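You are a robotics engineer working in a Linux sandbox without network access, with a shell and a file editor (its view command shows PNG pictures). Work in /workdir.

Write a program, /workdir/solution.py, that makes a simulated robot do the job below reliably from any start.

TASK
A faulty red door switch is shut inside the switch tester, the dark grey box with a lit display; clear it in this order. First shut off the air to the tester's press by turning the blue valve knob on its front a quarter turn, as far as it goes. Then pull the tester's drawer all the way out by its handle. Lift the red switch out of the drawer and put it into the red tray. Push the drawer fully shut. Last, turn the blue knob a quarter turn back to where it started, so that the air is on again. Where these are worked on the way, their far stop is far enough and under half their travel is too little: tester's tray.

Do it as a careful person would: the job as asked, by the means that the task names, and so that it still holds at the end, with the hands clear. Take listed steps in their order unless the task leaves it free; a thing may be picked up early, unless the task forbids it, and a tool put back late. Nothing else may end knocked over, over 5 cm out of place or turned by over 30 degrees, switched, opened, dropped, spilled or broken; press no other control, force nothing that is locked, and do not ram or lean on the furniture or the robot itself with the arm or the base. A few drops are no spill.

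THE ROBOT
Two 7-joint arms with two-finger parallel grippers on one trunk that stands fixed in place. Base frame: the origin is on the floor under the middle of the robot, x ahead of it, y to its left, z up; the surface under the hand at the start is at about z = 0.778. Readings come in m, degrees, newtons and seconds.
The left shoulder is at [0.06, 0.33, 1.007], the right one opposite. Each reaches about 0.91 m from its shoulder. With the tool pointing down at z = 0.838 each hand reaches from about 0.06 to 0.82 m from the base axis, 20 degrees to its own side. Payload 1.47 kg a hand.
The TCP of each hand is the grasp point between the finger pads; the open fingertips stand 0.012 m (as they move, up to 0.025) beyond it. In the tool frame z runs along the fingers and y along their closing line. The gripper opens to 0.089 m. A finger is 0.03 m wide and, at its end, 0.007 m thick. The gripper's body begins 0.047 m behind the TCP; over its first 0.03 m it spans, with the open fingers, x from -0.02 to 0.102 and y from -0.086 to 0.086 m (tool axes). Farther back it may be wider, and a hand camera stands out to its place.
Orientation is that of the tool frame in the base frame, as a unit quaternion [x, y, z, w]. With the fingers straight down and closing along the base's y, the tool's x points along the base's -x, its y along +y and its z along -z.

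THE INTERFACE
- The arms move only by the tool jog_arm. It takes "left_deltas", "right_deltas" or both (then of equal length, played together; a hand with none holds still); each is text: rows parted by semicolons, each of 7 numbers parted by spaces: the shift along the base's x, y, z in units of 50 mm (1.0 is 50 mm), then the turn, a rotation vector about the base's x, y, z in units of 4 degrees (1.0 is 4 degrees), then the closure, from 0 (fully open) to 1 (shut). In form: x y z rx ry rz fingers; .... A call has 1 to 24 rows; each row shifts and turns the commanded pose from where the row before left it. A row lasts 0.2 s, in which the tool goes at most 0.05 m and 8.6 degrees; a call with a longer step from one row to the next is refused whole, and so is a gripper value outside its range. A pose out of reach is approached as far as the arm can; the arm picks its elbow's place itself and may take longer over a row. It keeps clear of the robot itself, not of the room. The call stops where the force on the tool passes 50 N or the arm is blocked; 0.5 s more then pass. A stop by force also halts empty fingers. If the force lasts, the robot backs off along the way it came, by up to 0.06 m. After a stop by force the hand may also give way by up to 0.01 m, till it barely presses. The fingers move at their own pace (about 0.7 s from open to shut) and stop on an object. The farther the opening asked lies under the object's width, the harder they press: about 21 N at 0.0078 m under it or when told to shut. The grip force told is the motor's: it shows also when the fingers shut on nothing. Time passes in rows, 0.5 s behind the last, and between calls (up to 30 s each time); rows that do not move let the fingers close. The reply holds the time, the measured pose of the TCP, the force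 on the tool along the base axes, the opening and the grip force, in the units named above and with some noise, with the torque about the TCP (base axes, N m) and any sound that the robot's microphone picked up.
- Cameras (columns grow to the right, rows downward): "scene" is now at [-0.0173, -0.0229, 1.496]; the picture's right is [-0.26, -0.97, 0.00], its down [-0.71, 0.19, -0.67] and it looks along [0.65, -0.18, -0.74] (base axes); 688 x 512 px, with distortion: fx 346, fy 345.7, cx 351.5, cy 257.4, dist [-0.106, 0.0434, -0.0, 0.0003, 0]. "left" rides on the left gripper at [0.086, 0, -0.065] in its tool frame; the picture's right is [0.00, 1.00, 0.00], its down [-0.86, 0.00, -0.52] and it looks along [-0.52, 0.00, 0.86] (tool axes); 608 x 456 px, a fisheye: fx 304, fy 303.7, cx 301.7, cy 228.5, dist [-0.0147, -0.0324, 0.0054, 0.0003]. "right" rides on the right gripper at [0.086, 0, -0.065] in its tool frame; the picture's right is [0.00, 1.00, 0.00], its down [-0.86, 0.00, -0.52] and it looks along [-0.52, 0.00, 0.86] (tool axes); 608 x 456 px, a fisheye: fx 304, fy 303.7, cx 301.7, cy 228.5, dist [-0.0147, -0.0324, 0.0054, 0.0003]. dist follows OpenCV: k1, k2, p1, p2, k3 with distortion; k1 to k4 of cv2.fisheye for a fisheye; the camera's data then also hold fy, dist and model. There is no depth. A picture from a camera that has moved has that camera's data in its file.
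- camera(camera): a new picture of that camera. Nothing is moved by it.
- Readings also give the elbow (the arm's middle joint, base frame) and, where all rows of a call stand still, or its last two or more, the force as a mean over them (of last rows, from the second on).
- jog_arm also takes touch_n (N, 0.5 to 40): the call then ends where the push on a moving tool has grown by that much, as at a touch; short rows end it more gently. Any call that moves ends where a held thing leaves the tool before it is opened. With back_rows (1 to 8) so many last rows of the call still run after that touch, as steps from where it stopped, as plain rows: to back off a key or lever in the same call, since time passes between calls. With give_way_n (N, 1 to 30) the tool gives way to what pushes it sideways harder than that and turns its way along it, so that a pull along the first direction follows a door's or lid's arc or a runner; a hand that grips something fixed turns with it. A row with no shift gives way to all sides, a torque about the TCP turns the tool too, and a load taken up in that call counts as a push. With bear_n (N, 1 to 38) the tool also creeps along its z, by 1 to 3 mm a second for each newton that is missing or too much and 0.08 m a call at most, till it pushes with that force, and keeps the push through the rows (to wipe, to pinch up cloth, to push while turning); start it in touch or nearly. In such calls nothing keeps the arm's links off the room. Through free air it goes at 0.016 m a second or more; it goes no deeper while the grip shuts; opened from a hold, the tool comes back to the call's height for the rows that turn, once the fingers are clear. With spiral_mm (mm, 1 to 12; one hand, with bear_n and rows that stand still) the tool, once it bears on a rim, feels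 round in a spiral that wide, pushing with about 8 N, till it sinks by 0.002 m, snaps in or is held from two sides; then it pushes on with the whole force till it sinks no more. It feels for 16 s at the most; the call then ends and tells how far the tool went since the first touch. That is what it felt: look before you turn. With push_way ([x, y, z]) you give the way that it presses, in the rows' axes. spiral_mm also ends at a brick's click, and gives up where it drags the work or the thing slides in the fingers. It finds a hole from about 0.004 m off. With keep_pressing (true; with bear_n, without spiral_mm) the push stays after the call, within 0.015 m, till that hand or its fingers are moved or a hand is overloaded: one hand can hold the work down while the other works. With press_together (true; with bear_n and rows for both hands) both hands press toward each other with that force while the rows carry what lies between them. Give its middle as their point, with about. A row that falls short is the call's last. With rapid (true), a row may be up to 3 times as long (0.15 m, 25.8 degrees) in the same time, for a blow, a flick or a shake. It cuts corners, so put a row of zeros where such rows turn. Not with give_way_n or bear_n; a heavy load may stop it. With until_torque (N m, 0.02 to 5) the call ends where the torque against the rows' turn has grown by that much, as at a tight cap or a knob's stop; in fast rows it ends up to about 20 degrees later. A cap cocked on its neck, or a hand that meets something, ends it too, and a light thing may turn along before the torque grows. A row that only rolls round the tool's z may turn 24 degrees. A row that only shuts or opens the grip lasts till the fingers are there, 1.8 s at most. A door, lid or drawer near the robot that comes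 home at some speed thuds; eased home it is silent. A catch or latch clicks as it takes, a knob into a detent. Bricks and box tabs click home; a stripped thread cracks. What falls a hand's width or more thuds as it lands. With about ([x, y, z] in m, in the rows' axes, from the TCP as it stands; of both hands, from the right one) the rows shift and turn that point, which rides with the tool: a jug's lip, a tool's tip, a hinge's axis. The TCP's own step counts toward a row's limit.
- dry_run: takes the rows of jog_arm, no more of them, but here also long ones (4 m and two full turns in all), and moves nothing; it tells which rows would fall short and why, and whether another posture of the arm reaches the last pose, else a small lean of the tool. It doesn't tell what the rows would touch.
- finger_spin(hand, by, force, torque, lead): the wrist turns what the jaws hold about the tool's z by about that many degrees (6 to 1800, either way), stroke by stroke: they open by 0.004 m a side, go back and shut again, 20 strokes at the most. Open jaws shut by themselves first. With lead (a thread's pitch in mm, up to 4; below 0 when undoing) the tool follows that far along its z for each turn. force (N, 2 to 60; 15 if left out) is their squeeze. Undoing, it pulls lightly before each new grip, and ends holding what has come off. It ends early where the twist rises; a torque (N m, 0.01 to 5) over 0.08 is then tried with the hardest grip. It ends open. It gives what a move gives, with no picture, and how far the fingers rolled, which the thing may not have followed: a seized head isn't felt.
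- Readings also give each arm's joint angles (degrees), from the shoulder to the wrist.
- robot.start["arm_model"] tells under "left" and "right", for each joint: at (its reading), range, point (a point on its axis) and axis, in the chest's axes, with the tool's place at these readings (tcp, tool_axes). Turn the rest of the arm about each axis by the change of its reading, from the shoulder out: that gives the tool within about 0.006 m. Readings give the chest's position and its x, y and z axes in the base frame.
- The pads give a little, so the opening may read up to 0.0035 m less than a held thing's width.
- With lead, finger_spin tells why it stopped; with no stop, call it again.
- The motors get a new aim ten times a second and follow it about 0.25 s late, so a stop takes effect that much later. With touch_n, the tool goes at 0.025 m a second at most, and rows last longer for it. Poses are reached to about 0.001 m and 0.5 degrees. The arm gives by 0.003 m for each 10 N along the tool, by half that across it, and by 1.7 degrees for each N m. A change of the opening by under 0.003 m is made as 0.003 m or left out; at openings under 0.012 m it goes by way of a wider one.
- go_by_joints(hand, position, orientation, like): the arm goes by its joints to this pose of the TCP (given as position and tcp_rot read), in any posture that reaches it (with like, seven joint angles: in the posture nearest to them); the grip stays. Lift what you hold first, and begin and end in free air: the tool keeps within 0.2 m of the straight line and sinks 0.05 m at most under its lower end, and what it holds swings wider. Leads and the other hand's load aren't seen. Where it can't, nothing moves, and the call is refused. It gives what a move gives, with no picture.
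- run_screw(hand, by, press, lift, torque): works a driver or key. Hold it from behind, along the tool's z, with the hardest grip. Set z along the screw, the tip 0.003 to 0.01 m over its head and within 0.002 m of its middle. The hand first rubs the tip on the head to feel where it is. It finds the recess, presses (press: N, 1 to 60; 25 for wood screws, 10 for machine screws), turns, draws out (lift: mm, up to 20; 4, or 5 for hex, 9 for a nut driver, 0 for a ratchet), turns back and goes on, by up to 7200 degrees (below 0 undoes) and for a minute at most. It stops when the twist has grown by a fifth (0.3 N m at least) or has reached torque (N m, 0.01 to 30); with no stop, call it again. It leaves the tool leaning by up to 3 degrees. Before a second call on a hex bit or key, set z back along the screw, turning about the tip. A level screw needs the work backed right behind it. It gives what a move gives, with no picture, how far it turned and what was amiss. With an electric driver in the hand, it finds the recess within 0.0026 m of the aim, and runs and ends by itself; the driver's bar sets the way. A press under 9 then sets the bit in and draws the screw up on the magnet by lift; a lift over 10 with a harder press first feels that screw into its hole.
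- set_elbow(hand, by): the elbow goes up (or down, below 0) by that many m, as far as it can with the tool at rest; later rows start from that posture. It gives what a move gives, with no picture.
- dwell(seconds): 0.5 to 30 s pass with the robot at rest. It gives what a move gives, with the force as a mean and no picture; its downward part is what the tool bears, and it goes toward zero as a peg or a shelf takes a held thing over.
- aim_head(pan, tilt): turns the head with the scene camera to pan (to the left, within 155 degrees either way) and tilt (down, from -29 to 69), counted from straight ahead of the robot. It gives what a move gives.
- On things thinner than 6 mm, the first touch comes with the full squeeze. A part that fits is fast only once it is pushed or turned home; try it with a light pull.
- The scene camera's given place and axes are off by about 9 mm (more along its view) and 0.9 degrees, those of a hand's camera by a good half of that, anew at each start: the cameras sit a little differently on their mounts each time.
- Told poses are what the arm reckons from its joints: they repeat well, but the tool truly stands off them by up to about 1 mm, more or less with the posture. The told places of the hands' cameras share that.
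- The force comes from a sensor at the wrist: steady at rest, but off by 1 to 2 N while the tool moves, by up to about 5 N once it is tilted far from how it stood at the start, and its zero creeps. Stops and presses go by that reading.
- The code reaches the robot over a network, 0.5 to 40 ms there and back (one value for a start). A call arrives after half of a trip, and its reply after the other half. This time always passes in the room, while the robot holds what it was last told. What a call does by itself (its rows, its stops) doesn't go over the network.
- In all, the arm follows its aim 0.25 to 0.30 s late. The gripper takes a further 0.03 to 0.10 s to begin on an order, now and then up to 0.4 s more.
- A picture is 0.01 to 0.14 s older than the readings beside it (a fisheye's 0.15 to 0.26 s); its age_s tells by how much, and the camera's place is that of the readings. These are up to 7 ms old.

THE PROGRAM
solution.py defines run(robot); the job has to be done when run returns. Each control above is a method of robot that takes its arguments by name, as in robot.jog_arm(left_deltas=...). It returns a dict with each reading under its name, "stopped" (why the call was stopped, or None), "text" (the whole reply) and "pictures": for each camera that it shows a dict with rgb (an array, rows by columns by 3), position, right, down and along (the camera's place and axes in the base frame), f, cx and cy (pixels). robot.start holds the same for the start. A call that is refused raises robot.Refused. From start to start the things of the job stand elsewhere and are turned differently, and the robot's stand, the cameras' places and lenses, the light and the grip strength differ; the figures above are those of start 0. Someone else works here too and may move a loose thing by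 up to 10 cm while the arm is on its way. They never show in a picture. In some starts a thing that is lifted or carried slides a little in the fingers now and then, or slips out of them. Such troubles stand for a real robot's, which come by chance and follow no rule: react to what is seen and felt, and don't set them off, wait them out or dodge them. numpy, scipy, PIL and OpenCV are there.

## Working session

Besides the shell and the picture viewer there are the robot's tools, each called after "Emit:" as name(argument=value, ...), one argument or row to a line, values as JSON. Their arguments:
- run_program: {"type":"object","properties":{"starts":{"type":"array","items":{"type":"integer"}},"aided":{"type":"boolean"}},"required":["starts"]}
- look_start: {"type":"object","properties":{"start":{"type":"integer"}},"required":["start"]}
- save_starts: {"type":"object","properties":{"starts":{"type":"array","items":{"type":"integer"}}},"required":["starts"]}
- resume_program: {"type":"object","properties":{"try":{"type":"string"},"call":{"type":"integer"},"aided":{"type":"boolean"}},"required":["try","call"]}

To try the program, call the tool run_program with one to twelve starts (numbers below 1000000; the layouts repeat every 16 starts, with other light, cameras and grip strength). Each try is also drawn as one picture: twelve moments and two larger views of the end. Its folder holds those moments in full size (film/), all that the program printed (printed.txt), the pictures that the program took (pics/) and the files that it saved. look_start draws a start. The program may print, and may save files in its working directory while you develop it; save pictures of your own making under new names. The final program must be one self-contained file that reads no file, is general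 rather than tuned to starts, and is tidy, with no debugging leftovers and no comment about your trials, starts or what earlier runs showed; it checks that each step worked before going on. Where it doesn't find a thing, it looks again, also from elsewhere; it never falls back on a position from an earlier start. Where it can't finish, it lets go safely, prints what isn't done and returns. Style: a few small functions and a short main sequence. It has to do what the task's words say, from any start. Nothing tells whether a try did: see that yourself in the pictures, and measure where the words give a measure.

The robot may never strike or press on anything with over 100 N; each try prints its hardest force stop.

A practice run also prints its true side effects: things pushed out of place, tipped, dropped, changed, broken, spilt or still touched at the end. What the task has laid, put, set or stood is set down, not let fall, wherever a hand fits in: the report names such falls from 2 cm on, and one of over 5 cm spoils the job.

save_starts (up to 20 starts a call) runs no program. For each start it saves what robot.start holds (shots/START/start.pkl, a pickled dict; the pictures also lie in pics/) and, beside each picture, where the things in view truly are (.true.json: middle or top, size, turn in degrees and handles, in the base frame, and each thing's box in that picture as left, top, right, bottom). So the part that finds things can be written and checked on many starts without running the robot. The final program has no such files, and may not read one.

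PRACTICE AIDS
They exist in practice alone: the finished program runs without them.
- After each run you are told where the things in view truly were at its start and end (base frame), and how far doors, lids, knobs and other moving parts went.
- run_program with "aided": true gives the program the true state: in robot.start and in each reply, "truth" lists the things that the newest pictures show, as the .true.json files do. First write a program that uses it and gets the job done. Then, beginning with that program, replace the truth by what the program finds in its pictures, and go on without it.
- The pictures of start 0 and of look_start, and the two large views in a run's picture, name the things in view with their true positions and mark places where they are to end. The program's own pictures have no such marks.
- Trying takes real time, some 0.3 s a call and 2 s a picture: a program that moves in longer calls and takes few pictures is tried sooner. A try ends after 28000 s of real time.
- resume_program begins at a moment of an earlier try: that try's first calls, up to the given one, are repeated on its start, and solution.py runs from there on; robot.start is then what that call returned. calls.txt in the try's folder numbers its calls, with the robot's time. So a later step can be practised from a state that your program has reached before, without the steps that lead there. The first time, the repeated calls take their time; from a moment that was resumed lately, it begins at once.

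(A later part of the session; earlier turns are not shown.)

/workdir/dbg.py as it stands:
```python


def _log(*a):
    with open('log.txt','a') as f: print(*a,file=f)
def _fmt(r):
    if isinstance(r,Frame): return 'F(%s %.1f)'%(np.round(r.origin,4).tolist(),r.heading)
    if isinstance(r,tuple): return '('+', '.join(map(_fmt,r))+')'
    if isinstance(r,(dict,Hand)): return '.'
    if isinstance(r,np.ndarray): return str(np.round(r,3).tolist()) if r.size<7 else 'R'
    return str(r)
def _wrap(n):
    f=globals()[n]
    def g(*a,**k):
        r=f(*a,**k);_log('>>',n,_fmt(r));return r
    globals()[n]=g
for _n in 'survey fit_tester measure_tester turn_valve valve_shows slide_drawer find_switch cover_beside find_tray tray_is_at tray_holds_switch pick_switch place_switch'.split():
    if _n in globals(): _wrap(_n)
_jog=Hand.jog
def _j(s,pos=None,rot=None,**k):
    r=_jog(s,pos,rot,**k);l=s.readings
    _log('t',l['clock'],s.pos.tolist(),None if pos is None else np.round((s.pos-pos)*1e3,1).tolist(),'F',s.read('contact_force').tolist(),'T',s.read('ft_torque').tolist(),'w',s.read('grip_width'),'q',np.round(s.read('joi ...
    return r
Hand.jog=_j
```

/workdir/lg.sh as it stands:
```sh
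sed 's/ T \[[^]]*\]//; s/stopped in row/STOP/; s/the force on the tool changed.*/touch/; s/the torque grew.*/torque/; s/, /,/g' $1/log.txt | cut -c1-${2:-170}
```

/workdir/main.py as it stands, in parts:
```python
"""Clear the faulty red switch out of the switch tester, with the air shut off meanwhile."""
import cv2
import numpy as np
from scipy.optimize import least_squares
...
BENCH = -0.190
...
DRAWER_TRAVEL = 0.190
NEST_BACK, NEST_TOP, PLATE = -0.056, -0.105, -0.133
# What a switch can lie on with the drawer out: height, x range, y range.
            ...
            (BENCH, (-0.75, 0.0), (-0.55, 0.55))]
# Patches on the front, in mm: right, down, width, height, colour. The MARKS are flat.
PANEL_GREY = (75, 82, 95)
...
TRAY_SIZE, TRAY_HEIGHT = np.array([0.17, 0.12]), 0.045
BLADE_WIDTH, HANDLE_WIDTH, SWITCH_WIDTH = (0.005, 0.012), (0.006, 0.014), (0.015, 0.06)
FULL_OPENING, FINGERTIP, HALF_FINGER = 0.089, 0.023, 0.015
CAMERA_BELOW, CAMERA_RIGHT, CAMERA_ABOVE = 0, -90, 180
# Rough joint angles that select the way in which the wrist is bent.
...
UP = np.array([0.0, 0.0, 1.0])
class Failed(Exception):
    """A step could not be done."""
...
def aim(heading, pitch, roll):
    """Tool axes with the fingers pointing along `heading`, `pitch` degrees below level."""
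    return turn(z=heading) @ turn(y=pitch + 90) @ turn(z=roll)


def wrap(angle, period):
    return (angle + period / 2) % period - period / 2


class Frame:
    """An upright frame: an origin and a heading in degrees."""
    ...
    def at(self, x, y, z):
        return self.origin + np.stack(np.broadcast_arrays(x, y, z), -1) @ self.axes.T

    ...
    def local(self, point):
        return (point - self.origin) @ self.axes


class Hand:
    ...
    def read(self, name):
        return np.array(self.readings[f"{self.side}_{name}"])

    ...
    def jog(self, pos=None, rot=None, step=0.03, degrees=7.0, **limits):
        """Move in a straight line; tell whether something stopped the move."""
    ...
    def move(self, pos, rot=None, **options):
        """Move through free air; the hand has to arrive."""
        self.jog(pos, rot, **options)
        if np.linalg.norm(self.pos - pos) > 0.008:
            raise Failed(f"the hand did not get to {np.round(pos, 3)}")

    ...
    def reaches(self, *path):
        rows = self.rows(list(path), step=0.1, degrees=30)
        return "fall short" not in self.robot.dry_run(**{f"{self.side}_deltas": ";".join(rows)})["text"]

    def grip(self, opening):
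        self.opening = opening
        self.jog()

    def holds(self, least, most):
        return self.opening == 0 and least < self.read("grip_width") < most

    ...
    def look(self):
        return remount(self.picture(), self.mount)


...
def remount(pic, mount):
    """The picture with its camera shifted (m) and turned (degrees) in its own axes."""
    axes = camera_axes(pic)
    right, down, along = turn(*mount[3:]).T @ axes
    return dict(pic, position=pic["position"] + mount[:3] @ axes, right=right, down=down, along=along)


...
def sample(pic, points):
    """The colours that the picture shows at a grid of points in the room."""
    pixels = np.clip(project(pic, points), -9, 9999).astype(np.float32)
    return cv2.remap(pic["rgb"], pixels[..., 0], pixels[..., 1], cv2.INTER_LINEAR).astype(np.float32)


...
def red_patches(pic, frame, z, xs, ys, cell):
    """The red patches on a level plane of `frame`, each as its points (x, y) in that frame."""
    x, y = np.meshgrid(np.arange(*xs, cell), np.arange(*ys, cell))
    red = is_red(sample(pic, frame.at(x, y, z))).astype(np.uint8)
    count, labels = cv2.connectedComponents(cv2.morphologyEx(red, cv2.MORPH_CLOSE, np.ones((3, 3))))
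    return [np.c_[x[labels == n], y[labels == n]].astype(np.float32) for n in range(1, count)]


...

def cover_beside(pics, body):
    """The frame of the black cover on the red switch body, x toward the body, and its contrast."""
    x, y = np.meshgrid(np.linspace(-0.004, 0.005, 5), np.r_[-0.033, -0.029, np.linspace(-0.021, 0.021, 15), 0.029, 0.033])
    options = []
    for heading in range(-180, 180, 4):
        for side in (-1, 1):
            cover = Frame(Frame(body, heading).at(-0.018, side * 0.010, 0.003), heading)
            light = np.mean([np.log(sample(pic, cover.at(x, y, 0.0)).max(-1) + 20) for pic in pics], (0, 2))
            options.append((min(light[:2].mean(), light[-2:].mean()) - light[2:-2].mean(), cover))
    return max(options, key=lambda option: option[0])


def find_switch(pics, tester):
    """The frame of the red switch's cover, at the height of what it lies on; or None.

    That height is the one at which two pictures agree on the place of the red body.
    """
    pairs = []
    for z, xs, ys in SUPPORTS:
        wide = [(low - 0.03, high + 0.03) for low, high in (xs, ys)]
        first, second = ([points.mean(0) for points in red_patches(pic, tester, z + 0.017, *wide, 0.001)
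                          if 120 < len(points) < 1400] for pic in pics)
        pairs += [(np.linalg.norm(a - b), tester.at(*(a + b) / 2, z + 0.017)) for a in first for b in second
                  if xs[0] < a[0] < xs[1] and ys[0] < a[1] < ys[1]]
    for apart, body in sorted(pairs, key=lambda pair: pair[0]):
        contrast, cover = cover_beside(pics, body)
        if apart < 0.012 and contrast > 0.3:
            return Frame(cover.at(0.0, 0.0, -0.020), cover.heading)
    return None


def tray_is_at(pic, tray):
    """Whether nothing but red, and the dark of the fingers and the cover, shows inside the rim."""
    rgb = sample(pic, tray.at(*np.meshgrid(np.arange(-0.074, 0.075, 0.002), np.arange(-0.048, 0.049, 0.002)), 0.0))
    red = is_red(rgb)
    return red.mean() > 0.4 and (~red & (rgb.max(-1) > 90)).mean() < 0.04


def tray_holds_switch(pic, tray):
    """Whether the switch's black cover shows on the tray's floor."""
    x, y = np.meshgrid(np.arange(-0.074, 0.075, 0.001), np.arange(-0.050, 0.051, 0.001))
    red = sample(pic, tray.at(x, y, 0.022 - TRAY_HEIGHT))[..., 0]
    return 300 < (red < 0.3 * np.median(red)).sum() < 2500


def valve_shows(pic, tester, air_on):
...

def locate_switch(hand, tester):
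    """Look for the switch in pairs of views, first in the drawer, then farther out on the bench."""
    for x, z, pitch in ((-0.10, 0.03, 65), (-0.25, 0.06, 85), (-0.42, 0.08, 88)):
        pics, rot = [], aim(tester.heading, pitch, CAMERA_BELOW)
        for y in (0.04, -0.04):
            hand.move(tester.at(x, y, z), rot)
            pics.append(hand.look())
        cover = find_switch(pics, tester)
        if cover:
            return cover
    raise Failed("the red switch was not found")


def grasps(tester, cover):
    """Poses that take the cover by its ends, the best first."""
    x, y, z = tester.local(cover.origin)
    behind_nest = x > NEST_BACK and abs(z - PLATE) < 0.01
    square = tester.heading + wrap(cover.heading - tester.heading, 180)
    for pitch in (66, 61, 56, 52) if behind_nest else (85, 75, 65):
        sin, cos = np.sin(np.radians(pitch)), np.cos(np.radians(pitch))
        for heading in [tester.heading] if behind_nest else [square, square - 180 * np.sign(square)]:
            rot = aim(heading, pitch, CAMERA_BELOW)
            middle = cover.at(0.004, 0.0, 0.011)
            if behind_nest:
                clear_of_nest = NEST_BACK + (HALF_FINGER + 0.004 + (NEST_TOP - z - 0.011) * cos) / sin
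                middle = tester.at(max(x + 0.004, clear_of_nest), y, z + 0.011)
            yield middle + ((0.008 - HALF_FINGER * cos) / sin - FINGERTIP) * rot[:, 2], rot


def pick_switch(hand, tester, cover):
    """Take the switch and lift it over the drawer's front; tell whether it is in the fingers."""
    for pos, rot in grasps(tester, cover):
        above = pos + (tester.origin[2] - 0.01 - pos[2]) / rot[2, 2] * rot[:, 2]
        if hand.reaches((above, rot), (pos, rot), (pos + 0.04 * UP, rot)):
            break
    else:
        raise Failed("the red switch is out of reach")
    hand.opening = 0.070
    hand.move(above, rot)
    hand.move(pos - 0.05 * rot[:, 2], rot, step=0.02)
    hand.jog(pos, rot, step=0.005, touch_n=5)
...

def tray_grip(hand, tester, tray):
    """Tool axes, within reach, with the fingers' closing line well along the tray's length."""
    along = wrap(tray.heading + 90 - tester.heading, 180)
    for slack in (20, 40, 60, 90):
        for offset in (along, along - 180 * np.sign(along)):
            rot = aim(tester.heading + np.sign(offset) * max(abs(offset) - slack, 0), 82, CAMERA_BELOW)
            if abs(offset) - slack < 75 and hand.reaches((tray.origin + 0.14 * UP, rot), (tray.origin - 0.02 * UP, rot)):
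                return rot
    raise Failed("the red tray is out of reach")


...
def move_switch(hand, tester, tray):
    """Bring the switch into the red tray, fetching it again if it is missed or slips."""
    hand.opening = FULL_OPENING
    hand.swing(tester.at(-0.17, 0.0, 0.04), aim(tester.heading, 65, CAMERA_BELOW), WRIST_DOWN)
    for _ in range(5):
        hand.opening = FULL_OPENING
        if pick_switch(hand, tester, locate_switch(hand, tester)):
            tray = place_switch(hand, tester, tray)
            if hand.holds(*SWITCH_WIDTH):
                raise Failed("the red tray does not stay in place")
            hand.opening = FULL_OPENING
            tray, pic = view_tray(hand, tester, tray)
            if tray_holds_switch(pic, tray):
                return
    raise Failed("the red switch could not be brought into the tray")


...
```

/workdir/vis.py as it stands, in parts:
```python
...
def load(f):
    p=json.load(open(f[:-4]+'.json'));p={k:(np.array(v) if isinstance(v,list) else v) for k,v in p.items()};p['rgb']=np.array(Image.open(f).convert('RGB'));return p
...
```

```bash
cd /workdir && cp main.py main_v1.py && python3 - <<'EOF'
import re
s=open('main.py').read()

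a=s.index('NEST_BACK, NEST_TOP, PLATE'); b=s.index('# Patches on the front')
s=s[:a]+'''# What stands in the hand's way with the drawer out, as boxes: least and most x, y and z.
OBSTACLES = np.array([
    [(-1.0, 0.5), (-1.0, 1.0), (-0.3, BENCH)],  # bench
    [(0.0, 0.3), (-0.15, -0.063), (BENCH, 0.1)],  # housing, right of the drawer
    [(0.0, 0.3), (0.063, 0.15), (BENCH, 0.1)],  # left of it
    [(0.0, 0.3), (-0.15, 0.15), (-0.04, 0.1)],  # over it
    [(-0.026, 0.0), (-0.13, 0.13), (-0.022, 0.022)],  # knobs and buttons
    [(-0.194, 0.1), (-0.047, 0.047), (-0.142, -0.133)],  # the drawer's floor
    [(-0.094, -0.056), (-0.046, 0.021), (-0.133, -0.105)],  # its green nest
    [(-0.198, -0.190), (-0.066, 0.066), (-0.148, -0.082)],  # its front
    [(-0.237, -0.198), (-0.042, 0.042), (-0.115, -0.105)]])  # its handle
'''+s[b:]

s=s.replace('''FULL_OPENING, FINGERTIP, HALF_FINGER = 0.089, 0.023, 0.015
''','''FULL_OPENING, FINGERTIP = 0.089, 0.023
# The fingers, the gripper's body and the wrist, as boxes in the tool's frame.
HAND_SHAPE = np.array([[(-0.015, 0.015), (-0.047, 0.047), (-0.047, FINGERTIP)],
                       [(-0.02, 0.102), (-0.086, 0.086), (-0.077, -0.047)],
                       [(-0.04, 0.1), (-0.06, 0.06), (-0.2, -0.077)]])
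''')

a=s.index('def cover_beside'); b=s.index('def tray_is_at')
s=s[:a]+'''def find_switch(pics, tester):
    """The top of the red switch body, where two pictures' lines of sight to it meet; or None."""
    def sight_lines(pic):
        patches = red_patches(pic, tester, -0.12, (-0.7, 0.1), (-0.45, 0.45), 0.001)
        return [tester.at(*points.mean(0), -0.12) - pic["position"]
                for points in patches if 60 < len(points) < 1400]

    best, found = 0.006, None
    first, second = (pic["position"] for pic in pics)
    for a, b in product(*map(sight_lines, pics)):
        s, t = np.linalg.lstsq(np.c_[a, -b], second - first, rcond=None)[0]
        apart, point = np.linalg.norm(first + s * a - second - t * b), first + s * a
        x, _, z = tester.local(point)
        if apart < best and x < 0.05 and BENCH < z < -0.05:
            best, found = apart, point
    return found


def cover_beside(pics, body):
    """The frame of the black cover on the red body, x toward the body; None if it is unclear."""
    along = np.r_[-0.033, -0.029, np.linspace(-0.021, 0.021, 15), 0.029, 0.033]
    x, y = np.meshgrid(np.linspace(-0.004, 0.005, 5), along)
    best, found = 0.55, None
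    for heading, side in product(range(-180, 180, 4), (-1, 1)):
        cover = Frame(Frame(body, heading).at(-0.018, side * 0.010, 0.003), heading)
        light = np.mean([np.log(sample(pic, cover.at(x, y, 0.0)).max(-1) + 20) for pic in pics], (0, 2))
        contrast = min(light[:2].mean(), light[-2:].mean()) - light[2:-2].mean()
        if contrast > best:
            best, found = contrast, cover
    return found


'''+s[b:]
s=s.replace('import cv2\n','from itertools import product\n\nimport cv2\n',1)
open('main.py','w').write(s)
EOF
cat > off.py <<'EOF'
import re,glob,sys,numpy as np
import main as M
from vis import load
def setup(d):
    L=open(d+'/log.txt').read()
    m=re.findall(r'fit_tester \(F\((\[.*?\]) (.*?)\), (\[.*?\])\)',L)[-1]
    return M.Frame(eval(m[0]),float(m[1])),np.array(eval(m[2]))
def handpics(d):
    return sorted(f for f in glob.glob(d+'/pics/*.png') if 'scene' not in f and '/000_' not in f)
if __name__=='__main__':
  for d in sorted(glob.glob('runs/00[89]_*')+glob.glob('runs/010_*')):
    T,m=setup(d);fs=handpics(d)[5:7]
    P=[M.remount(load(f),m) for f in fs]
    b=M.find_switch(P,T);c=M.cover_beside(P,b)
    print(d,np.round(T.local(b)*1e3,1),c and (np.round(T.local(c.origin)*1e3,1),c.heading))
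EOF
time python3 off.py
```

```text
runs/008_start16 [ -15.     8.3 -118.1] (array([ -34.2,    1. , -115.1]), -8)
runs/008_start17 [ -15.1    6.9 -118.3] (array([ -34.3,   -0.4, -115.3]), -8)
runs/008_start18 [ -16.9    8.6 -119.4] (array([ -36.2,    1.3, -116.4]), -8)
runs/008_start19 [ -18.1    8.4 -118. ] (array([ -37.4,    1.1, -115. ]), -8)
runs/008_start21 [ -16.3    8.5 -117.8] (array([ -35.5,    1.2, -114.8]), -8)
runs/008_start22 [ -19.     7.7 -117.7] (array([ -38.3,    0.5, -114.7]), -8)
runs/009_start23 [ -16.3    7.9 -117.3] (array([ -35.5,    0.6, -114.3]), -8)
runs/009_start24 [ -16.1    7.1 -119.1] (array([ -34.8,   -1.6, -116.1]), -4)
runs/009_start25 [ -18.1    8.1 -118.4] (array([ -37.3,    0.7, -115.4]), -8)
runs/009_start26 [ -17.1    7.7 -117.3] (array([ -36.4,    0.5, -114.3]), -8)
runs/009_start27 [ -15.9    8.  -118.9] (array([ -35.2,    0.8, -115.9]), -8)
runs/009_start29 [ -17.3    7.9 -118. ] (array([ -36.6,    0.7, -115. ]), -8)
runs/009_start30 [ -16.3    8.3 -119.2] (array([ -35.6,    1. , -116.2]), -8)
runs/009_start31 [ -17.7    7.7 -117.4] (array([ -37. ,    0.4, -114.4]), -8)
runs/010_start1003 [ -15.9    8.3 -118.6] (array([ -35.1,    0.9, -115.6]), -8)
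runs/010_start123461 [ -16.8    8.1 -119.4] (array([ -36. ,    0.8, -116.4]), -8)
runs/010_start20417 [ -18.4    7.9 -117.7] (array([ -37.6,    0.6, -114.7]), -8)
runs/010_start250008 [ -17.     7.7 -119.3] (array([ -36.3,    0.4, -116.3]), -8)
runs/010_start400015 [ -16.5    7.7 -117.1] (array([ -35.7,    0.4, -114.1]), -8)
runs/010_start5210 [ -16.6    7.8 -116.3] (array([ -35.8,    0.5, -113.3]), -8)
runs/010_start654322 [ -17.7    8.2 -117.1] (array([ -36.4,   -0.4, -114.1]), -4)
runs/010_start77734 [ -19.1    8.4 -117.3] (array([ -38.4,    1.2, -114.3]), -8)
runs/010_start800109 [ -17.3    7.3 -117.4] (array([ -36.5,   -0. , -114.4]), -8)
runs/010_start999996 [ -16.6    7.4 -117.2] (array([-3.580e+01,  1.000e-01, -1.142e+02]), -8)
real	0m9.400s
user	0m8.220s
sys	0m1.316s
```

```bash
cd /workdir && python3 - <<'EOF'
s=open('main.py').read()
a=s.index('def locate_switch'); b=s.index('def tray_grip')
s=s[:a]+'''def locate_switch(hand, tester):
    """Look for the switch in pairs of views, first in the drawer, then farther out on the bench."""
    for x, y, z, pitch in ((-0.10, 0.0, 0.03, 65), (-0.11, 0.0, 0.05, 90), (-0.25, 0.0, 0.06, 85),
                           (-0.12, 0.12, 0.06, 85), (-0.12, -0.12, 0.06, 85), (-0.38, 0.0, 0.08, 88)):
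        pics = []
        for aside in (0.04, -0.04):
            hand.jog(tester.at(x, y + aside, z), aim(tester.heading, pitch, CAMERA_BELOW))
            pics.append(hand.look())
        body = find_switch(pics, tester)
        if body is not None:
            return body, cover_beside(pics, body)
    raise Failed("the red switch was not found")


def is_clear(tester, pos, rot):
    """Whether the hand in this pose keeps 3 mm off the tester and the bench."""
    axes, sizes = tester.axes.T @ rot, np.ptp(OBSTACLES, axis=2)
    for part in HAND_SHAPE:
        apart, size = OBSTACLES.mean(2) - tester.local(pos + rot @ part.mean(1)), np.ptp(part, axis=1)
        gaps = np.c_[abs(apart) - (sizes + abs(axes) @ size) / 2,
                     abs(apart @ axes) - (sizes @ abs(axes) + size) / 2]
        if gaps.max(1).min() < 0.003:
            return False
    return True


def grasps(tester, body, cover):
    """Clear ways to take the switch, by its cover's ends or else by its body, the best first.

    Each gives the tool's axes and its places over the drawer, at the switch and lifted.
    """
    headings = tester.heading + np.array(sorted(range(-90, 91, 15), key=abs))
    aims = [(cover.at(0.004, 0.0, -0.009), h) for h in headings
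            if cover and abs(wrap(h - cover.heading, 180)) <= 12]
    aims += [(body - 0.006 * UP, h) for h in headings]
    shifts = sorted(product(np.arange(-0.008, 0.009, 0.002), [0.0], np.arange(0, 0.011, 0.002)),
                    key=np.linalg.norm)
    for (middle, heading), pitch in product(aims, (80, 66, 61, 56, 52)):
        rot = aim(heading, pitch, CAMERA_BELOW)
        for shift in shifts:
            pos = Frame(middle, heading).at(*shift) - FINGERTIP * rot[:, 2]
            above = pos + (tester.origin[2] - 0.01 - pos[2]) / rot[2, 2] * rot[:, 2]
            lifted = pos + 0.04 * UP - 0.004 * rot[:, 2]
            if all(is_clear(tester, p, rot) for p in (pos, lifted, *np.linspace(above, pos, 5))):
                yield rot, above, pos, lifted
                break


def pick_switch(hand, tester):
    """Take the switch and lift it over the drawer's front; tell whether it is in the fingers."""
    hand.opening = FULL_OPENING
    for rot, above, pos, lifted in grasps(tester, *locate_switch(hand, tester)):
        if hand.reaches((above, rot), (pos, rot), (lifted, rot)):
            break
    else:
        raise Failed("the red switch is out of reach")
    hand.opening = 0.078
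    hand.move(above, rot)
    hand.move(pos - min(0.07, np.linalg.norm(above - pos)) * rot[:, 2], rot, step=0.02)
    hand.jog(pos, rot, step=0.005, touch_n=5)
    hand.grip(0)
    if not hand.holds(*SWITCH_WIDTH) or hand.jog(lifted, step=0.005, touch_n=12):
        hand.grip(0.078)
    hand.jog(above, step=0.015)
    return hand.holds(*SWITCH_WIDTH)


'''+s[b:]
s=s.replace('''        hand.opening = FULL_OPENING
        if pick_switch(hand, tester, locate_switch(hand, tester)):''','''        if pick_switch(hand, tester):''')
s=s.replace("(0.006, 0.014), (0.015, 0.06)","(0.006, 0.014), (0.012, 0.06)")
open('main.py','w').write(s)
EOF
cat > off2.py <<'EOF'
from off import *
import time
def show(T,P):
    b=M.find_switch(P,T)
    if b is None: return 'none'
    c=M.cover_beside(P,b);t=time.time()
    g=next(M.grasps(T,b,c),None)
    r='body %s cover %s'%(np.round(b*1e3),c and (np.round(T.local(c.origin)*1e3).tolist(),c.heading))
    if g: r+=' grasp %s head %.0f pitch %.0f'%(np.round(T.local(g[2])*1e3,1),np.degrees(np.arctan2(g[0][1,2],g[0][0,2])),np.degrees(np.arcsin(-g[0][2,2])))
    return r+' %.1fs'%(time.time()-t)
if __name__=='__main__':
  for d in sorted(glob.glob('runs/009_*')):
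    T,m=setup(d);print(d,show(T,[M.remount(load(f),m) for f in handpics(d)[5:7]]))
  for d,k in (('32',7),('33',10),('35',7),('36',7),('45',10)):
    d='runs/011_start'+d;T,m=setup(d);fs=handpics(d)[k:k+6]
    for i in range(0,len(fs)-1,2): print(d,fs[i][-12:],show(T,[M.remount(load(f),m) for f in fs[i:i+2]]))
EOF
python3 off2.py
```

```text
runs/009_start23 body [803. 308. 852.] cover ([-36.0, 1.0, -114.0], -8) grasp [-3.690e+01  1.000e-01 -1.023e+02] head 0 pitch 66 0.0s
runs/009_start24 body [754. 156. 848.] cover ([-35.0, -2.0, -116.0], -4) grasp [ -36.2   -1.9 -102.1] head 0 pitch 66 0.0s
runs/009_start25 body [ 753. -143.  849.] cover ([-37.0, 1.0, -115.0], -8) grasp [-38.7   0.2 -99.4] head 0 pitch 66 0.0s
runs/009_start26 body [803. 208. 851.] cover ([-36.0, 0.0, -114.0], -8) grasp [-3.780e+01 -1.000e-01 -1.003e+02] head 0 pitch 66 0.0s
runs/009_start27 body [754. 158. 849.] cover ([-35.0, 1.0, -116.0], -8) grasp [ -36.6    0.2 -101.9] head 0 pitch 66 0.0s
runs/009_start29 body [853. 258. 850.] cover ([-37.0, 1.0, -115.0], -8) grasp [-3.800e+01  1.000e-01 -1.009e+02] head 0 pitch 66 0.0s
runs/009_start30 body [755. 158. 849.] cover ([-36.0, 1.0, -116.0], -8) grasp [ -37.     0.5 -102.2] head 0 pitch 66 0.0s
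runs/009_start31 body [754. 259. 851.] cover ([-37.0, 0.0, -114.0], -8) grasp [-38.3  -0.1 -98.4] head 0 pitch 66 0.0s
runs/011_start32 68_right.png body [ 721. -257.  880.] cover ([-69.0, -13.0, -86.0], -8) grasp [-69.1 -14.1 -72.6] head 0 pitch 80 0.0s
runs/011_start32 75_right.png body [ 721. -256.  880.] cover None grasp [-55.3  -5.9 -72.3] head 0 pitch 80 0.0s
runs/011_start32 82_right.png body [ 720. -256.  882.] cover None grasp [-56.   -5.3 -70.9] head 0 pitch 80 0.0s
runs/011_start33 081_left.png body [668. 264. 825.] cover ([-172.0, 73.0, -140.0], 4) 0.3s
runs/011_start33 088_left.png none
runs/011_start33 095_left.png none
runs/011_start35 067_left.png body [809. 231. 845.] cover None grasp [ -28.3   32.  -101.2] head 0 pitch 61 0.0s
runs/011_start35 084_left.png body [819. 230. 848.] cover None 0.2s
runs/011_start35 091_left.png body [819. 231. 849.] cover None 0.2s
runs/011_start36 068_left.png body [863. 221. 877.] cover ([-77.0, 13.0, -88.0], -4) grasp [-76.9  12.4 -74.5] head 0 pitch 80 0.0s
runs/011_start36 075_left.png body [861. 221. 881.] cover None grasp [-63.9  21.2 -70.7] head 0 pitch 80 0.0s
runs/011_start36 096_left.png none
runs/011_start45 083_left.png none
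runs/011_start45 090_left.png body [658. 247. 877.] cover ([-226.0, -16.0, -88.0], 72) grasp [-221.2   -1.7  -74.8] head 0 pitch 80 0.0s
runs/011_start45 097_left.png body [661. 248. 878.] cover None grasp [-220.2   -0.9  -73.6] head 0 pitch 80 0.0s
```

```bash
cd /workdir && python3 - <<'EOF'
s=open('main.py').read()
a=s.index('def grasps'); b=s.index('def pick_switch')
s=s[:a]+'''def clear_way(tester, target, rot):
    """The clear grasp nearest to `target`: how far off, and the places above, at and lifted."""
    shifts = np.mgrid[-14:15:2, -20:21:10, 0:13:2].reshape(3, -1).T / 1000
    costs = np.linalg.norm(shifts * [1, 1, 3], axis=1)
    for n in np.argsort(costs):
        pos = target.at(*shifts[n]) - FINGERTIP * rot[:, 2]
        if is_clear(tester, pos, rot):
            above = pos + (tester.origin[2] - 0.01 - pos[2]) / rot[2, 2] * rot[:, 2]
            lifted = pos + 0.04 * UP - 0.004 * rot[:, 2]
            if all(is_clear(tester, p, rot) for p in (lifted, *np.linspace(above, pos, 5))):
                return costs[n], (above, pos, lifted)
    return None, None


def plan_grasp(hand, tester, body, cover):
    """The best way within reach to take the switch, by its cover's ends or else by its body."""
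    ways = []
    for swivel, pitch in product(range(-90, 91, 15), (80, 66, 61, 56, 52)):
        heading = tester.heading + swivel
        by_cover = cover is not None and abs(wrap(heading - cover.heading, 180)) <= 12
        target = Frame(cover.at(0.004, 0.0, -0.011) if by_cover else body - 0.008 * UP, heading)
        rot = aim(heading, pitch, CAMERA_BELOW)
        off, places = clear_way(tester, target, rot)
        if places:
            ways.append((off + (abs(swivel) - pitch) / 10000 - 0.02 * by_cover, rot, places))
    for _, rot, places in sorted(ways, key=lambda way: way[0]):
        if hand.reaches(*((pos, rot) for pos in places)):
            return rot, places
    raise Failed("the red switch lies out of reach")


'''+s[b:]
s=s.replace('''    for rot, above, pos, lifted in grasps(tester, *locate_switch(hand, tester)):
        if hand.reaches((above, rot), (pos, rot), (lifted, rot)):
            break
    else:
        raise Failed("the red switch is out of reach")
''','''    rot, (above, pos, lifted) = plan_grasp(hand, tester, *locate_switch(hand, tester))
''')
s=s.replace("(-0.047, FINGERTIP)]","(-0.047, 0.022)]")
open('main.py','w').write(s)
EOF
cat > off2.py <<'EOF'
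from off import *
import time
np.set_printoptions(suppress=True)
class H:
    def __init__(s,p=90): s.p=p
    def reaches(s,*path): return np.degrees(np.arcsin(-path[0][1][2,2]))<s.p+.5
def show(T,P,p=90):
    b=M.find_switch(P,T)
    if b is None: return 'none'
    c=M.cover_beside(P,b);t=time.time()
    r='body %s cover %s'%(np.round(T.local(b)*1e3),c and (np.round(T.local(c.origin)*1e3).tolist(),c.heading))
    try:
        R,g=M.plan_grasp(H(p),T,b,c)
        r+=' grasp %s head %.0f pitch %.0f'%(np.round(T.local(g[1])*1e3,1),np.degrees(np.arctan2(R[1,2],R[0,2])),np.degrees(np.arcsin(-R[2,2])))
    except M.Failed: pass
    return r+' %.1fs'%(time.time()-t)
if __name__=='__main__':
  for d in sorted(glob.glob('runs/009_*')):
    T,m=setup(d);print(d,show(T,[M.remount(load(f),m) for f in handpics(d)[5:7]]))
  for p in (61,56,52):
   for d in sorted(glob.glob('runs/009_*'))[1:3]:
    T,m=setup(d);print(d,show(T,[M.remount(load(f),m) for f in handpics(d)[5:7]],p))
  for d,k in (('32',7),('33',10),('35',7),('36',7),('45',10)):
    d='runs/011_start'+d;T,m=setup(d);fs=handpics(d)[k:k+4]
    for i in range(0,len(fs)-1,2): print(d,fs[i][-12:],show(T,[M.remount(load(f),m) for f in fs[i:i+2]]))
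EOF
python3 off2.py
```

```text
runs/009_start23 body [ -16.    8. -117.] cover ([-36.0, 1.0, -114.0], -8) grasp [ -36.9    0.1 -102.3] head 0 pitch 66 1.5s
runs/009_start24 body [ -16.    7. -119.] cover ([-35.0, -2.0, -116.0], -4) grasp [ -36.2   -1.9 -102.1] head 0 pitch 66 1.4s
runs/009_start25 body [ -18.    8. -118.] cover ([-37.0, 1.0, -115.0], -8) grasp [ -36.7    0.2 -103.4] head 0 pitch 66 1.4s
runs/009_start26 body [ -17.    8. -117.] cover ([-36.0, 0.0, -114.0], -8) grasp [ -35.8   -0.1 -102.3] head 0 pitch 66 1.4s
runs/009_start27 body [ -16.    8. -119.] cover ([-35.0, 1.0, -116.0], -8) grasp [ -36.6    0.2 -101.9] head 0 pitch 66 1.4s
runs/009_start29 body [ -17.    8. -118.] cover ([-37.0, 1.0, -115.0], -8) grasp [ -36.     0.1 -102.9] head 0 pitch 66 1.5s
runs/009_start30 body [ -16.    8. -119.] cover ([-36.0, 1.0, -116.0], -8) grasp [ -37.     0.5 -102.2] head 0 pitch 66 1.7s
runs/009_start31 body [ -18.    8. -117.] cover ([-37.0, 0.0, -114.0], -8) grasp [ -36.3   -0.1 -102.4] head 0 pitch 66 1.4s
runs/009_start24 body [ -16.    7. -119.] cover ([-35.0, -2.0, -116.0], -4) grasp [ -36.    -1.9 -103. ] head 0 pitch 61 1.6s
runs/009_start25 body [ -18.    8. -118.] cover ([-37.0, 1.0, -115.0], -8) grasp [ -36.5    0.2 -102.3] head 0 pitch 61 1.6s
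runs/009_start24 body [ -16.    7. -119.] cover ([-35.0, -2.0, -116.0], -4) grasp [ -35.7   -1.9 -102. ] head 0 pitch 56 1.5s
runs/009_start25 body [ -18.    8. -118.] cover ([-37.0, 1.0, -115.0], -8) grasp [ -34.2    0.2 -103.3] head 0 pitch 56 1.5s
runs/009_start24 body [ -16.    7. -119.] cover ([-35.0, -2.0, -116.0], -4) grasp [ -33.    -1.9 -103. ] head 0 pitch 52 1.5s
runs/009_start25 body [ -18.    8. -118.] cover ([-37.0, 1.0, -115.0], -8) grasp [ -33.5    0.2 -102.3] head 0 pitch 52 1.7s
runs/011_start32 68_right.png body [-50.  -6. -89.] cover ([-69.0, -13.0, -86.0], -8) grasp [-69.1 -14.1 -74.6] head 0 pitch 80 2.1s
runs/011_start32 75_right.png body [-49.  -6. -89.] cover None grasp [-55.3  -5.9 -74.3] head 0 pitch 80 1.3s
runs/011_start33 081_left.png body [-153.   64. -143.] cover ([-172.0, 73.0, -140.0], 4) grasp [-137.7   84.2 -129.9] head -75 pitch 66 1.2s
runs/011_start33 088_left.png none
runs/011_start35 067_left.png body [ -11.   32. -123.] cover None grasp [ -28.3   32.  -103.2] head 0 pitch 61 1.5s
runs/011_start35 084_left.png body [  -1.   31. -121.] cover None grasp [ -28.8   31.2 -102.7] head 0 pitch 52 1.9s
runs/011_start36 068_left.png body [-58.  21. -91.] cover ([-77.0, 13.0, -88.0], -4) grasp [-76.9  12.4 -76.5] head 0 pitch 80 1.4s
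runs/011_start36 075_left.png body [-60.  21. -87.] cover None grasp [-63.9  21.2 -72.7] head 0 pitch 80 1.3s
runs/011_start45 083_left.png none
runs/011_start45 090_left.png body [-211.   -2.  -91.] cover ([-226.0, -16.0, -88.0], 72) grasp [-221.2   -1.7  -76.8] head 0 pitch 80 1.3s
```

```bash
cd /workdir && sed -i "s/cover_beside find_tray/cover_beside plan_grasp find_tray/; s/if isinstance(r,np.ndarray): return str(np.round(r,3).tolist()) if r.size<7 else 'R'/if isinstance(r,np.ndarray): return str(np.round(r,3).tolist()) if r.size<7 else 'R(%.0f,%.0f)'%(np.degrees(np.arctan2(r[1,2],r[0,2])),np.degrees(np.arcsin(-r[2,2])))/" dbg.py && (cat main.py dbg.py drop.py; echo "DROP_ROWS=(5,20)") > solution.py && cat > rec.sh <<'EOF'
for d in "$@"; do echo == $d $(cat $d/printed.txt | tail -1); sh lg.sh $d 400 | sed -n '/DROPPED/,$p' | awk '!/^t/ || /STOP/' | grep -v 'find_tray\|place_switch\|valve\|slide_dr\|tray_is_at True' | sed "s/'name': 'red master switch',//; s/'size': \[[^]]*\],//; s/,'foot_top.*//; s/ q \[[^]]*\]//" | uniq | cut -c1-150; done
EOF
```

```text
(no output)
```

Emit:
run_program(
  starts=[37,38,39,40,41,52],
  aided=true,
)

```text
start 37: the program ran to its end; ended at 120 s after 90 calls; force stops 0; side effects: none; picture: runs/012_start37/film.png
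truly, at the start (base frame, m): tester's air valve middle [0.758, 0.145, 0.968], turned to 90.0 degrees (shut 0.0, open 90.0); tester's tray middle [0.853, 0.247, 0.837], slid to 0.0 (shut 0.0, open 0.19); red reject tray middle [0.295, 0.225, 0.8], turned -138.0 degrees; green OK tray middle [0.58, 0.085, 0.802], turned -90.0 degrees; parts scale tare button middle [0.669, -0.125, 0.799], slid to -0.0 (shut 0.0, open 0.002); count reset button middle [0.765, 0.215, 0.968], slid to -0.0 (shut 0.0, open 0.004); parts scale middle [0.755, -0.07, 0.789], turned -90.0 degrees
truly, at the end (base frame, m): tester's air valve middle [0.758, 0.145, 0.968], turned to 0.0 degrees (shut 0.0, open 90.0); tester's tray middle [0.663, 0.248, 0.837], slid to 0.19 (shut 0.0, open 0.19); red reject tray middle [0.295, 0.225, 0.8], turned -138.0 degrees; green OK tray middle [0.58, 0.085, 0.802], turned -90.0 degrees; rubber cover middle [0.564, 0.351, 0.791], turned -90.0 degrees; covered door switch middle [0.581, 0.351, 0.791], turned -90.0 degrees; count reset button middle [0.765, 0.215, 0.968], slid to -0.0 (shut 0.0, open 0.004); start button middle [0.765, 0.285, 0.968], slid to -0.0 (shut 0.0, open 0.004); rubber cover middle [0.609, 0.343, 0.791], turned -90.0 degrees; covered door switch middle [0.626, 0.343, 0.791], turned -90.0 degrees; tester's power switch middle [0.758, 0.355, 0.968], turned to 90.0 degrees (shut 0.0, open 90.0)
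truly, parts that move: tester's air valve turns from 0 (shut) to 90 (open) degrees: 90 at the start, -0 to 90 on the way, 0 at the end; tester's tray slides from 0 (shut) to 190 (open) mm: 0 at the start, 0 to 190 on the way, 190 at the end; parts scale tare button slides from 0 (shut) to 2 (open) mm: -0 at the start, -0 to -0 on the way, -0 at the end; count reset button slides from 0 (shut) to 4 (open) mm: -0 at the start, -0 to -0 on the way, -0 at the end; start button slides from 0 (shut) to 4 (open) mm: -0 at the start, -0 to -0 on the way, -0 at the end; tester's power switch turns from 0 (shut) to 90 (open) degrees: 90 at the start, 90 to 90 on the way, 90 at the end; cover's boot slides from 0 (shut) to 4 (open) mm: 0 at the start, 0 to 0 on the way, 0 at the end; switch plunger slides from 0 (shut) to 8 (open) mm: 0 at the start, 0 to 0.1 on the way, 0.1 at the end
Stopped: the red switch was not found. Not done: put the red switch into the red tray, push the drawer shut, turn the air on.

start 38: the program ran to its end; ended at 171 s after 118 calls; force stops 0; side effects: none; picture: runs/012_start38/film.png
truly, at the start (base frame, m): tester's air valve middle [0.758, -0.355, 0.968], turned to 90.0 degrees (shut 0.0, open 90.0); tester's tray middle [0.853, -0.252, 0.837], slid to 0.0 (shut 0.0, open 0.19); red reject tray middle [0.382, -0.235, 0.8], turned -76.0 degrees; green OK tray middle [0.58, -0.415, 0.802], turned -90.0 degrees
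truly, at the end (base frame, m): tester's air valve middle [0.758, -0.355, 0.968], turned to -0.0 degrees (shut 0.0, open 90.0); tester's tray middle [0.663, -0.252, 0.837], slid to 0.19 (shut 0.0, open 0.19); red master switch middle [0.366, -0.234, 0.791], turned -100.0 degrees; red reject tray middle [0.382, -0.233, 0.8], turned -76.0 degrees; rubber cover middle [0.382, -0.237, 0.794], turned -100.0 degrees; green OK tray middle [0.58, -0.415, 0.802], turned -90.0 degrees; rubber cover middle [0.564, -0.149, 0.791], turned -90.0 degrees; covered door switch middle [0.581, -0.149, 0.791], turned -90.0 degrees; count reset button middle [0.765, -0.285, 0.968], slid to -0.0 (shut 0.0, open 0.004); start button middle [0.765, -0.215, 0.968], slid to -0.0 (shut 0.0, open 0.004); rubber cover middle [0.609, -0.157, 0.791], turned -90.0 degrees; covered door switch middle [0.626, -0.157, 0.791], turned -90.0 degrees; tester's power switch middle [0.758, -0.145, 0.968], turned to 90.0 degrees (shut 0.0, open 90.0)
truly, parts that move: tester's air valve turns from 0 (shut) to 90 (open) degrees: 90 at the start, -0 to 90 on the way, -0 at the end; tester's tray slides from 0 (shut) to 190 (open) mm: 0 at the start, 0 to 190 on the way, 190 at the end; start button slides from 0 (shut) to 4 (open) mm: -0 at the start, -0 to -0 on the way, -0 at the end; count reset button slides from 0 (shut) to 4 (open) mm: -0 at the start, -0 to -0 on the way, -0 at the end; tester's power switch turns from 0 (shut) to 90 (open) degrees: 90 at the start, 90 to 90 on the way, 90 at the end; cover's boot slides from 0 (shut) to 4 (open) mm: 0 at the start, 0 to 0 on the way, 0 at the end; switch plunger slides from 0 (shut) to 8 (open) mm: 0 at the start, 0 to 0.1 on the way, 0.1 at the end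; tester's ram slides from 0 (shut) to 27 (open) mm: -0 at the start, -0 to -0 on the way, -0 at the end
Stopped: the red switch was not found. Not done: put the red switch into the red tray, push the drawer shut, turn the air on.

start 39: the program ran to its end; ended at 174 s after 112 calls; force stops 0; side effects: none; picture: runs/012_start39/film.png
truly, at the start (base frame, m): tester's air valve middle [0.808, 0.195, 0.968], turned to 90.0 degrees (shut 0.0, open 90.0); tester's tray middle [0.903, 0.298, 0.837], slid to 0.0 (shut 0.0, open 0.19); red reject tray middle [0.404, 0.077, 0.8], turned 95.0 degrees
truly, at the end (base frame, m): tester's air valve middle [0.808, 0.195, 0.968], turned to 90.0 degrees (shut 0.0, open 90.0); tester's tray middle [0.903, 0.298, 0.837], slid to -0.0 (shut 0.0, open 0.19); red master switch middle [0.408, 0.075, 0.791], turned -92.0 degrees; red reject tray middle [0.405, 0.076, 0.8], turned 95.0 degrees; count reset button middle [0.815, 0.265, 0.968], slid to -0.0 (shut 0.0, open 0.004); start button middle [0.815, 0.335, 0.968], slid to -0.0 (shut 0.0, open 0.004); tester's power switch middle [0.808, 0.405, 0.968], turned to 90.0 degrees (shut 0.0, open 90.0); green OK tray middle [0.63, 0.135, 0.802], turned -90.0 degrees; rubber cover middle [0.614, 0.401, 0.791], turned -90.0 degrees; rubber cover middle [0.659, 0.393, 0.791], turned -90.0 degrees; covered door switch middle [0.631, 0.401, 0.791], turned -90.0 degrees; covered door switch middle [0.676, 0.393, 0.791], turned -90.0 degrees; rubber cover middle [0.391, 0.076, 0.794], turned -92.0 degrees; bare door switch middle [0.775, 0.501, 0.801], turned -74.0 degrees; bare door switch middle [0.79, 0.526, 0.811], turned -67.0 degrees; bare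 door switch middle [0.807, 0.498, 0.788], turned 12.0 degrees
truly, parts that move: tester's air valve turns from 0 (shut) to 90 (open) degrees: 90 at the start, -0 to 90 on the way, 90 at the end; tester's tray slides from 0 (shut) to 190 (open) mm: 0 at the start, 0 to 190 on the way, -0 at the end; start button slides from 0 (shut) to 4 (open) mm: -0 at the start, -0 to -0 on the way, -0 at the end; count reset button slides from 0 (shut) to 4 (open) mm: -0 at the start, -0 to -0 on the way, -0 at the end; tester's power switch turns from 0 (shut) to 90 (open) degrees: 90 at the start, 90 to 90 on the way, 90 at the end; cover's boot slides from 0 (shut) to 4 (open) mm: 0 at the start, 0 to 0 on the way, 0 at the end; switch plunger slides from 0 (shut) to 8 (open) mm: 0 at the start, 0 to 0.1 on the way, -0 at the end; tester's ram slides from 0 (shut) to 27 (open) mm: -0 at the start, -0 to -0 on the way, -0 at the end

start 40: the program ran to its end; ended at 134 s after 102 calls; force stops 0; side effects: none; picture: runs/012_start40/film.png
truly, at the start (base frame, m): tester's air valve middle [0.758, 0.045, 0.968], turned to 90.0 degrees (shut 0.0, open 90.0); tester's tray middle [0.853, 0.147, 0.837], slid to 0.0 (shut 0.0, open 0.19); red reject tray middle [0.379, 0.066, 0.8], turned -170.0 degrees; green OK tray middle [0.58, -0.015, 0.802], turned -90.0 degrees
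truly, at the end (base frame, m): tester's air valve middle [0.758, 0.045, 0.968], turned to -0.0 degrees (shut 0.0, open 90.0); tester's tray middle [0.663, 0.148, 0.837], slid to 0.1899 (shut 0.0, open 0.19); red master switch middle [0.472, -0.011, 0.787], turned -83.0 degrees; red reject tray middle [0.375, 0.064, 0.8], turned -171.0 degrees; rubber cover middle [0.489, -0.009, 0.79], turned -83.0 degrees; green OK tray middle [0.58, -0.015, 0.802], turned -90.0 degrees; rubber cover middle [0.564, 0.251, 0.791], turned -90.0 degrees; covered door switch middle [0.581, 0.251, 0.791], turned -90.0 degrees; count reset button middle [0.765, 0.115, 0.968], slid to -0.0 (shut 0.0, open 0.004); start button middle [0.765, 0.185, 0.968], slid to -0.0 (shut 0.0, open 0.004); rubber cover middle [0.609, 0.243, 0.791], turned -90.0 degrees; covered door switch middle [0.626, 0.243, 0.791], turned -90.0 degrees; tester's power switch middle [0.758, 0.255, 0.968], turned to 90.0 degrees (shut 0.0, open 90.0)
truly, parts that move: tester's air valve turns from 0 (shut) to 90 (open) degrees: 90 at the start, -0 to 90 on the way, -0 at the end; tester's tray slides from 0 (shut) to 190 (open) mm: 0 at the start, 0 to 190 on the way, 189.9 at the end; count reset button slides from 0 (shut) to 4 (open) mm: -0 at the start, -0 to -0 on the way, -0 at the end; start button slides from 0 (shut) to 4 (open) mm: -0 at the start, -0 to -0 on the way, -0 at the end; tester's power switch turns from 0 (shut) to 90 (open) degrees: 90 at the start, 90 to 90 on the way, 90 at the end; cover's boot slides from 0 (shut) to 4 (open) mm: 0 at the start, 0 to 0 on the way, 0 at the end; switch plunger slides from 0 (shut) to 8 (open) mm: 0 at the start, 0 to 0.1 on the way, 0 at the end; tester's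 ram slides from 0 (shut) to 27 (open) mm: -0 at the start, -0 to -0 on the way, -0 at the end
Stopped: the red switch was not found. Not done: put the red switch into the red tray, push the drawer shut, turn the air on.

start 41: the program ran to its end; ended at 216 s after 161 calls; force stops 0; side effects: pass tray was pushed out of place; picture: runs/012_start41/film.png
truly, at the start (base frame, m): tester's air valve middle [0.758, -0.255, 0.968], turned to 90.0 degrees (shut 0.0, open 90.0); tester's tray middle [0.853, -0.153, 0.837], slid to 0.0 (shut 0.0, open 0.19); red reject tray middle [0.369, -0.187, 0.8], turned 137.0 degrees; rubber cover middle [0.564, -0.049, 0.791], turned -90.0 degrees; covered door switch middle [0.581, -0.049, 0.791], turned -90.0 degrees; bare door switch middle [0.554, 0.231, 0.798], turned -52.0 degrees; bare door switch middle [0.599, 0.158, 0.788], turned -33.0 degrees; bare door switch middle [0.621, 0.221, 0.832], turned 157.0 degrees; bare door switch middle [0.598, 0.199, 0.805], turned -63.0 degrees; bare door switch middle [0.627, 0.2, 0.821], turned 91.0 degrees; tester's power switch middle [0.758, -0.045, 0.968], turned to 90.0 degrees (shut 0.0, open 90.0); bare door switch middle [0.622, 0.213, 0.811], turned -64.0 degrees; rubber cover middle [0.609, -0.057, 0.791], turned -90.0 degrees; bare door switch middle [0.642, 0.166, 0.803], turned 83.0 degrees; covered door switch middle [0.626, -0.057, 0.791], turned -90.0 degrees; bare door switch middle [0.575, 0.248, 0.788], turned 169.0 degrees
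truly, at the end (base frame, m): tester's air valve middle [0.758, -0.255, 0.968], turned to -0.0 degrees (shut 0.0, open 90.0); tester's tray middle [0.663, -0.152, 0.837], slid to 0.19 (shut 0.0, open 0.19); red master switch middle [0.344, -0.177, 0.791], turned -70.0 degrees; red reject tray middle [0.353, -0.17, 0.8], turned 136.0 degrees; rubber cover middle [0.36, -0.171, 0.794], turned -70.0 degrees; green OK tray middle [0.498, -0.323, 0.802], turned -64.0 degrees; rubber cover middle [0.564, -0.049, 0.791], turned -90.0 degrees; covered door switch middle [0.581, -0.049, 0.791], turned -90.0 degrees; count reset button middle [0.765, -0.185, 0.968], slid to -0.0 (shut 0.0, open 0.004); start button middle [0.765, -0.115, 0.968], slid to -0.0 (shut 0.0, open 0.004); rubber cover middle [0.609, -0.057, 0.791], turned -90.0 degrees; covered door switch middle [0.626, -0.057, 0.791], turned -90.0 degrees; tester's power switch middle [0.758, -0.045, 0.968], turned to 90.0 degrees (shut 0.0, open 90.0)
truly, parts that move: tester's air valve turns from 0 (shut) to 90 (open) degrees: 90 at the start, -0 to 90 on the way, -0 at the end; tester's tray slides from 0 (shut) to 190 (open) mm: 0 at the start, 0 to 190 on the way, 190 at the end; tester's power switch turns from 0 (shut) to 90 (open) degrees: 90 at the start, 90 to 90 on the way, 90 at the end; count reset button slides from 0 (shut) to 4 (open) mm: -0 at the start, -0 to -0 on the way, -0 at the end; start button slides from 0 (shut) to 4 (open) mm: -0 at the start, -0 to -0 on the way, -0 at the end; cover's boot slides from 0 (shut) to 4 (open) mm: 0 at the start, 0 to 0 on the way, 0 at the end; switch plunger slides from 0 (shut) to 8 (open) mm: 0 at the start, 0 to 0.1 on the way, 0.1 at the end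; tester's ram slides from 0 (shut) to 27 (open) mm: -0 at the start, -0 to -0 on the way, -0 at the end
Stopped: the red switch was not found. Not done: put the red switch into the red tray, push the drawer shut, turn the air on.

start 52: the program ran to its end; ended at 177 s after 104 calls; force stops 0; side effects: none; picture: runs/012_start52/film.png
truly, at the start (base frame, m): tester's air valve middle [0.908, 0.095, 0.968], turned to 90.0 degrees (shut 0.0, open 90.0); tester's tray middle [1.003, 0.197, 0.837], slid to 0.0 (shut 0.0, open 0.19); red reject tray middle [0.457, 0.169, 0.8], turned 41.0 degrees
truly, at the end (base frame, m): tester's air valve middle [0.908, 0.095, 0.968], turned to 90.0 degrees (shut 0.0, open 90.0); tester's tray middle [1.003, 0.197, 0.837], slid to -0.0 (shut 0.0, open 0.19); red master switch middle [0.465, 0.165, 0.791], turned -118.0 degrees; red reject tray middle [0.457, 0.169, 0.8], turned 41.0 degrees; count reset button middle [0.915, 0.165, 0.968], slid to -0.0 (shut 0.0, open 0.004); start button middle [0.915, 0.235, 0.968], slid to -0.0 (shut 0.0, open 0.004); tester's power switch middle [0.908, 0.305, 0.968], turned to 90.0 degrees (shut 0.0, open 90.0); green OK tray middle [0.73, 0.035, 0.802], turned -90.0 degrees; rubber cover middle [0.714, 0.301, 0.791], turned -90.0 degrees; rubber cover middle [0.759, 0.293, 0.791], turned -90.0 degrees; covered door switch middle [0.731, 0.301, 0.791], turned -90.0 degrees; covered door switch middle [0.776, 0.293, 0.791], turned -90.0 degrees; rubber cover middle [0.45, 0.173, 0.794], turned -118.0 degrees; bare door switch middle [0.875, 0.401, 0.801], turned -74.0 degrees; bare door switch middle [0.89, 0.426, 0.811], turned -67.0 degrees; bare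 door switch middle [0.908, 0.398, 0.788], turned 12.0 degrees
truly, parts that move: tester's air valve turns from 0 (shut) to 90 (open) degrees: 90 at the start, 0 to 90 on the way, 90 at the end; tester's tray slides from 0 (shut) to 190 (open) mm: 0 at the start, 0 to 190 on the way, -0 at the end; start button slides from 0 (shut) to 4 (open) mm: -0 at the start, -0 to -0 on the way, -0 at the end; count reset button slides from 0 (shut) to 4 (open) mm: -0 at the start, -0 to -0 on the way, -0 at the end; tester's power switch turns from 0 (shut) to 90 (open) degrees: 90 at the start, 90 to 90 on the way, 90 at the end; cover's boot slides from 0 (shut) to 4 (open) mm: 0 at the start, 0 to 0 on the way, 0 at the end; switch plunger slides from 0 (shut) to 8 (open) mm: 0 at the start, 0 to 0.1 on the way, 0.1 at the end; tester's ram slides from 0 (shut) to 27 (open) mm: -0 at the start, -0 to -0 on the way, -0 at the end
```

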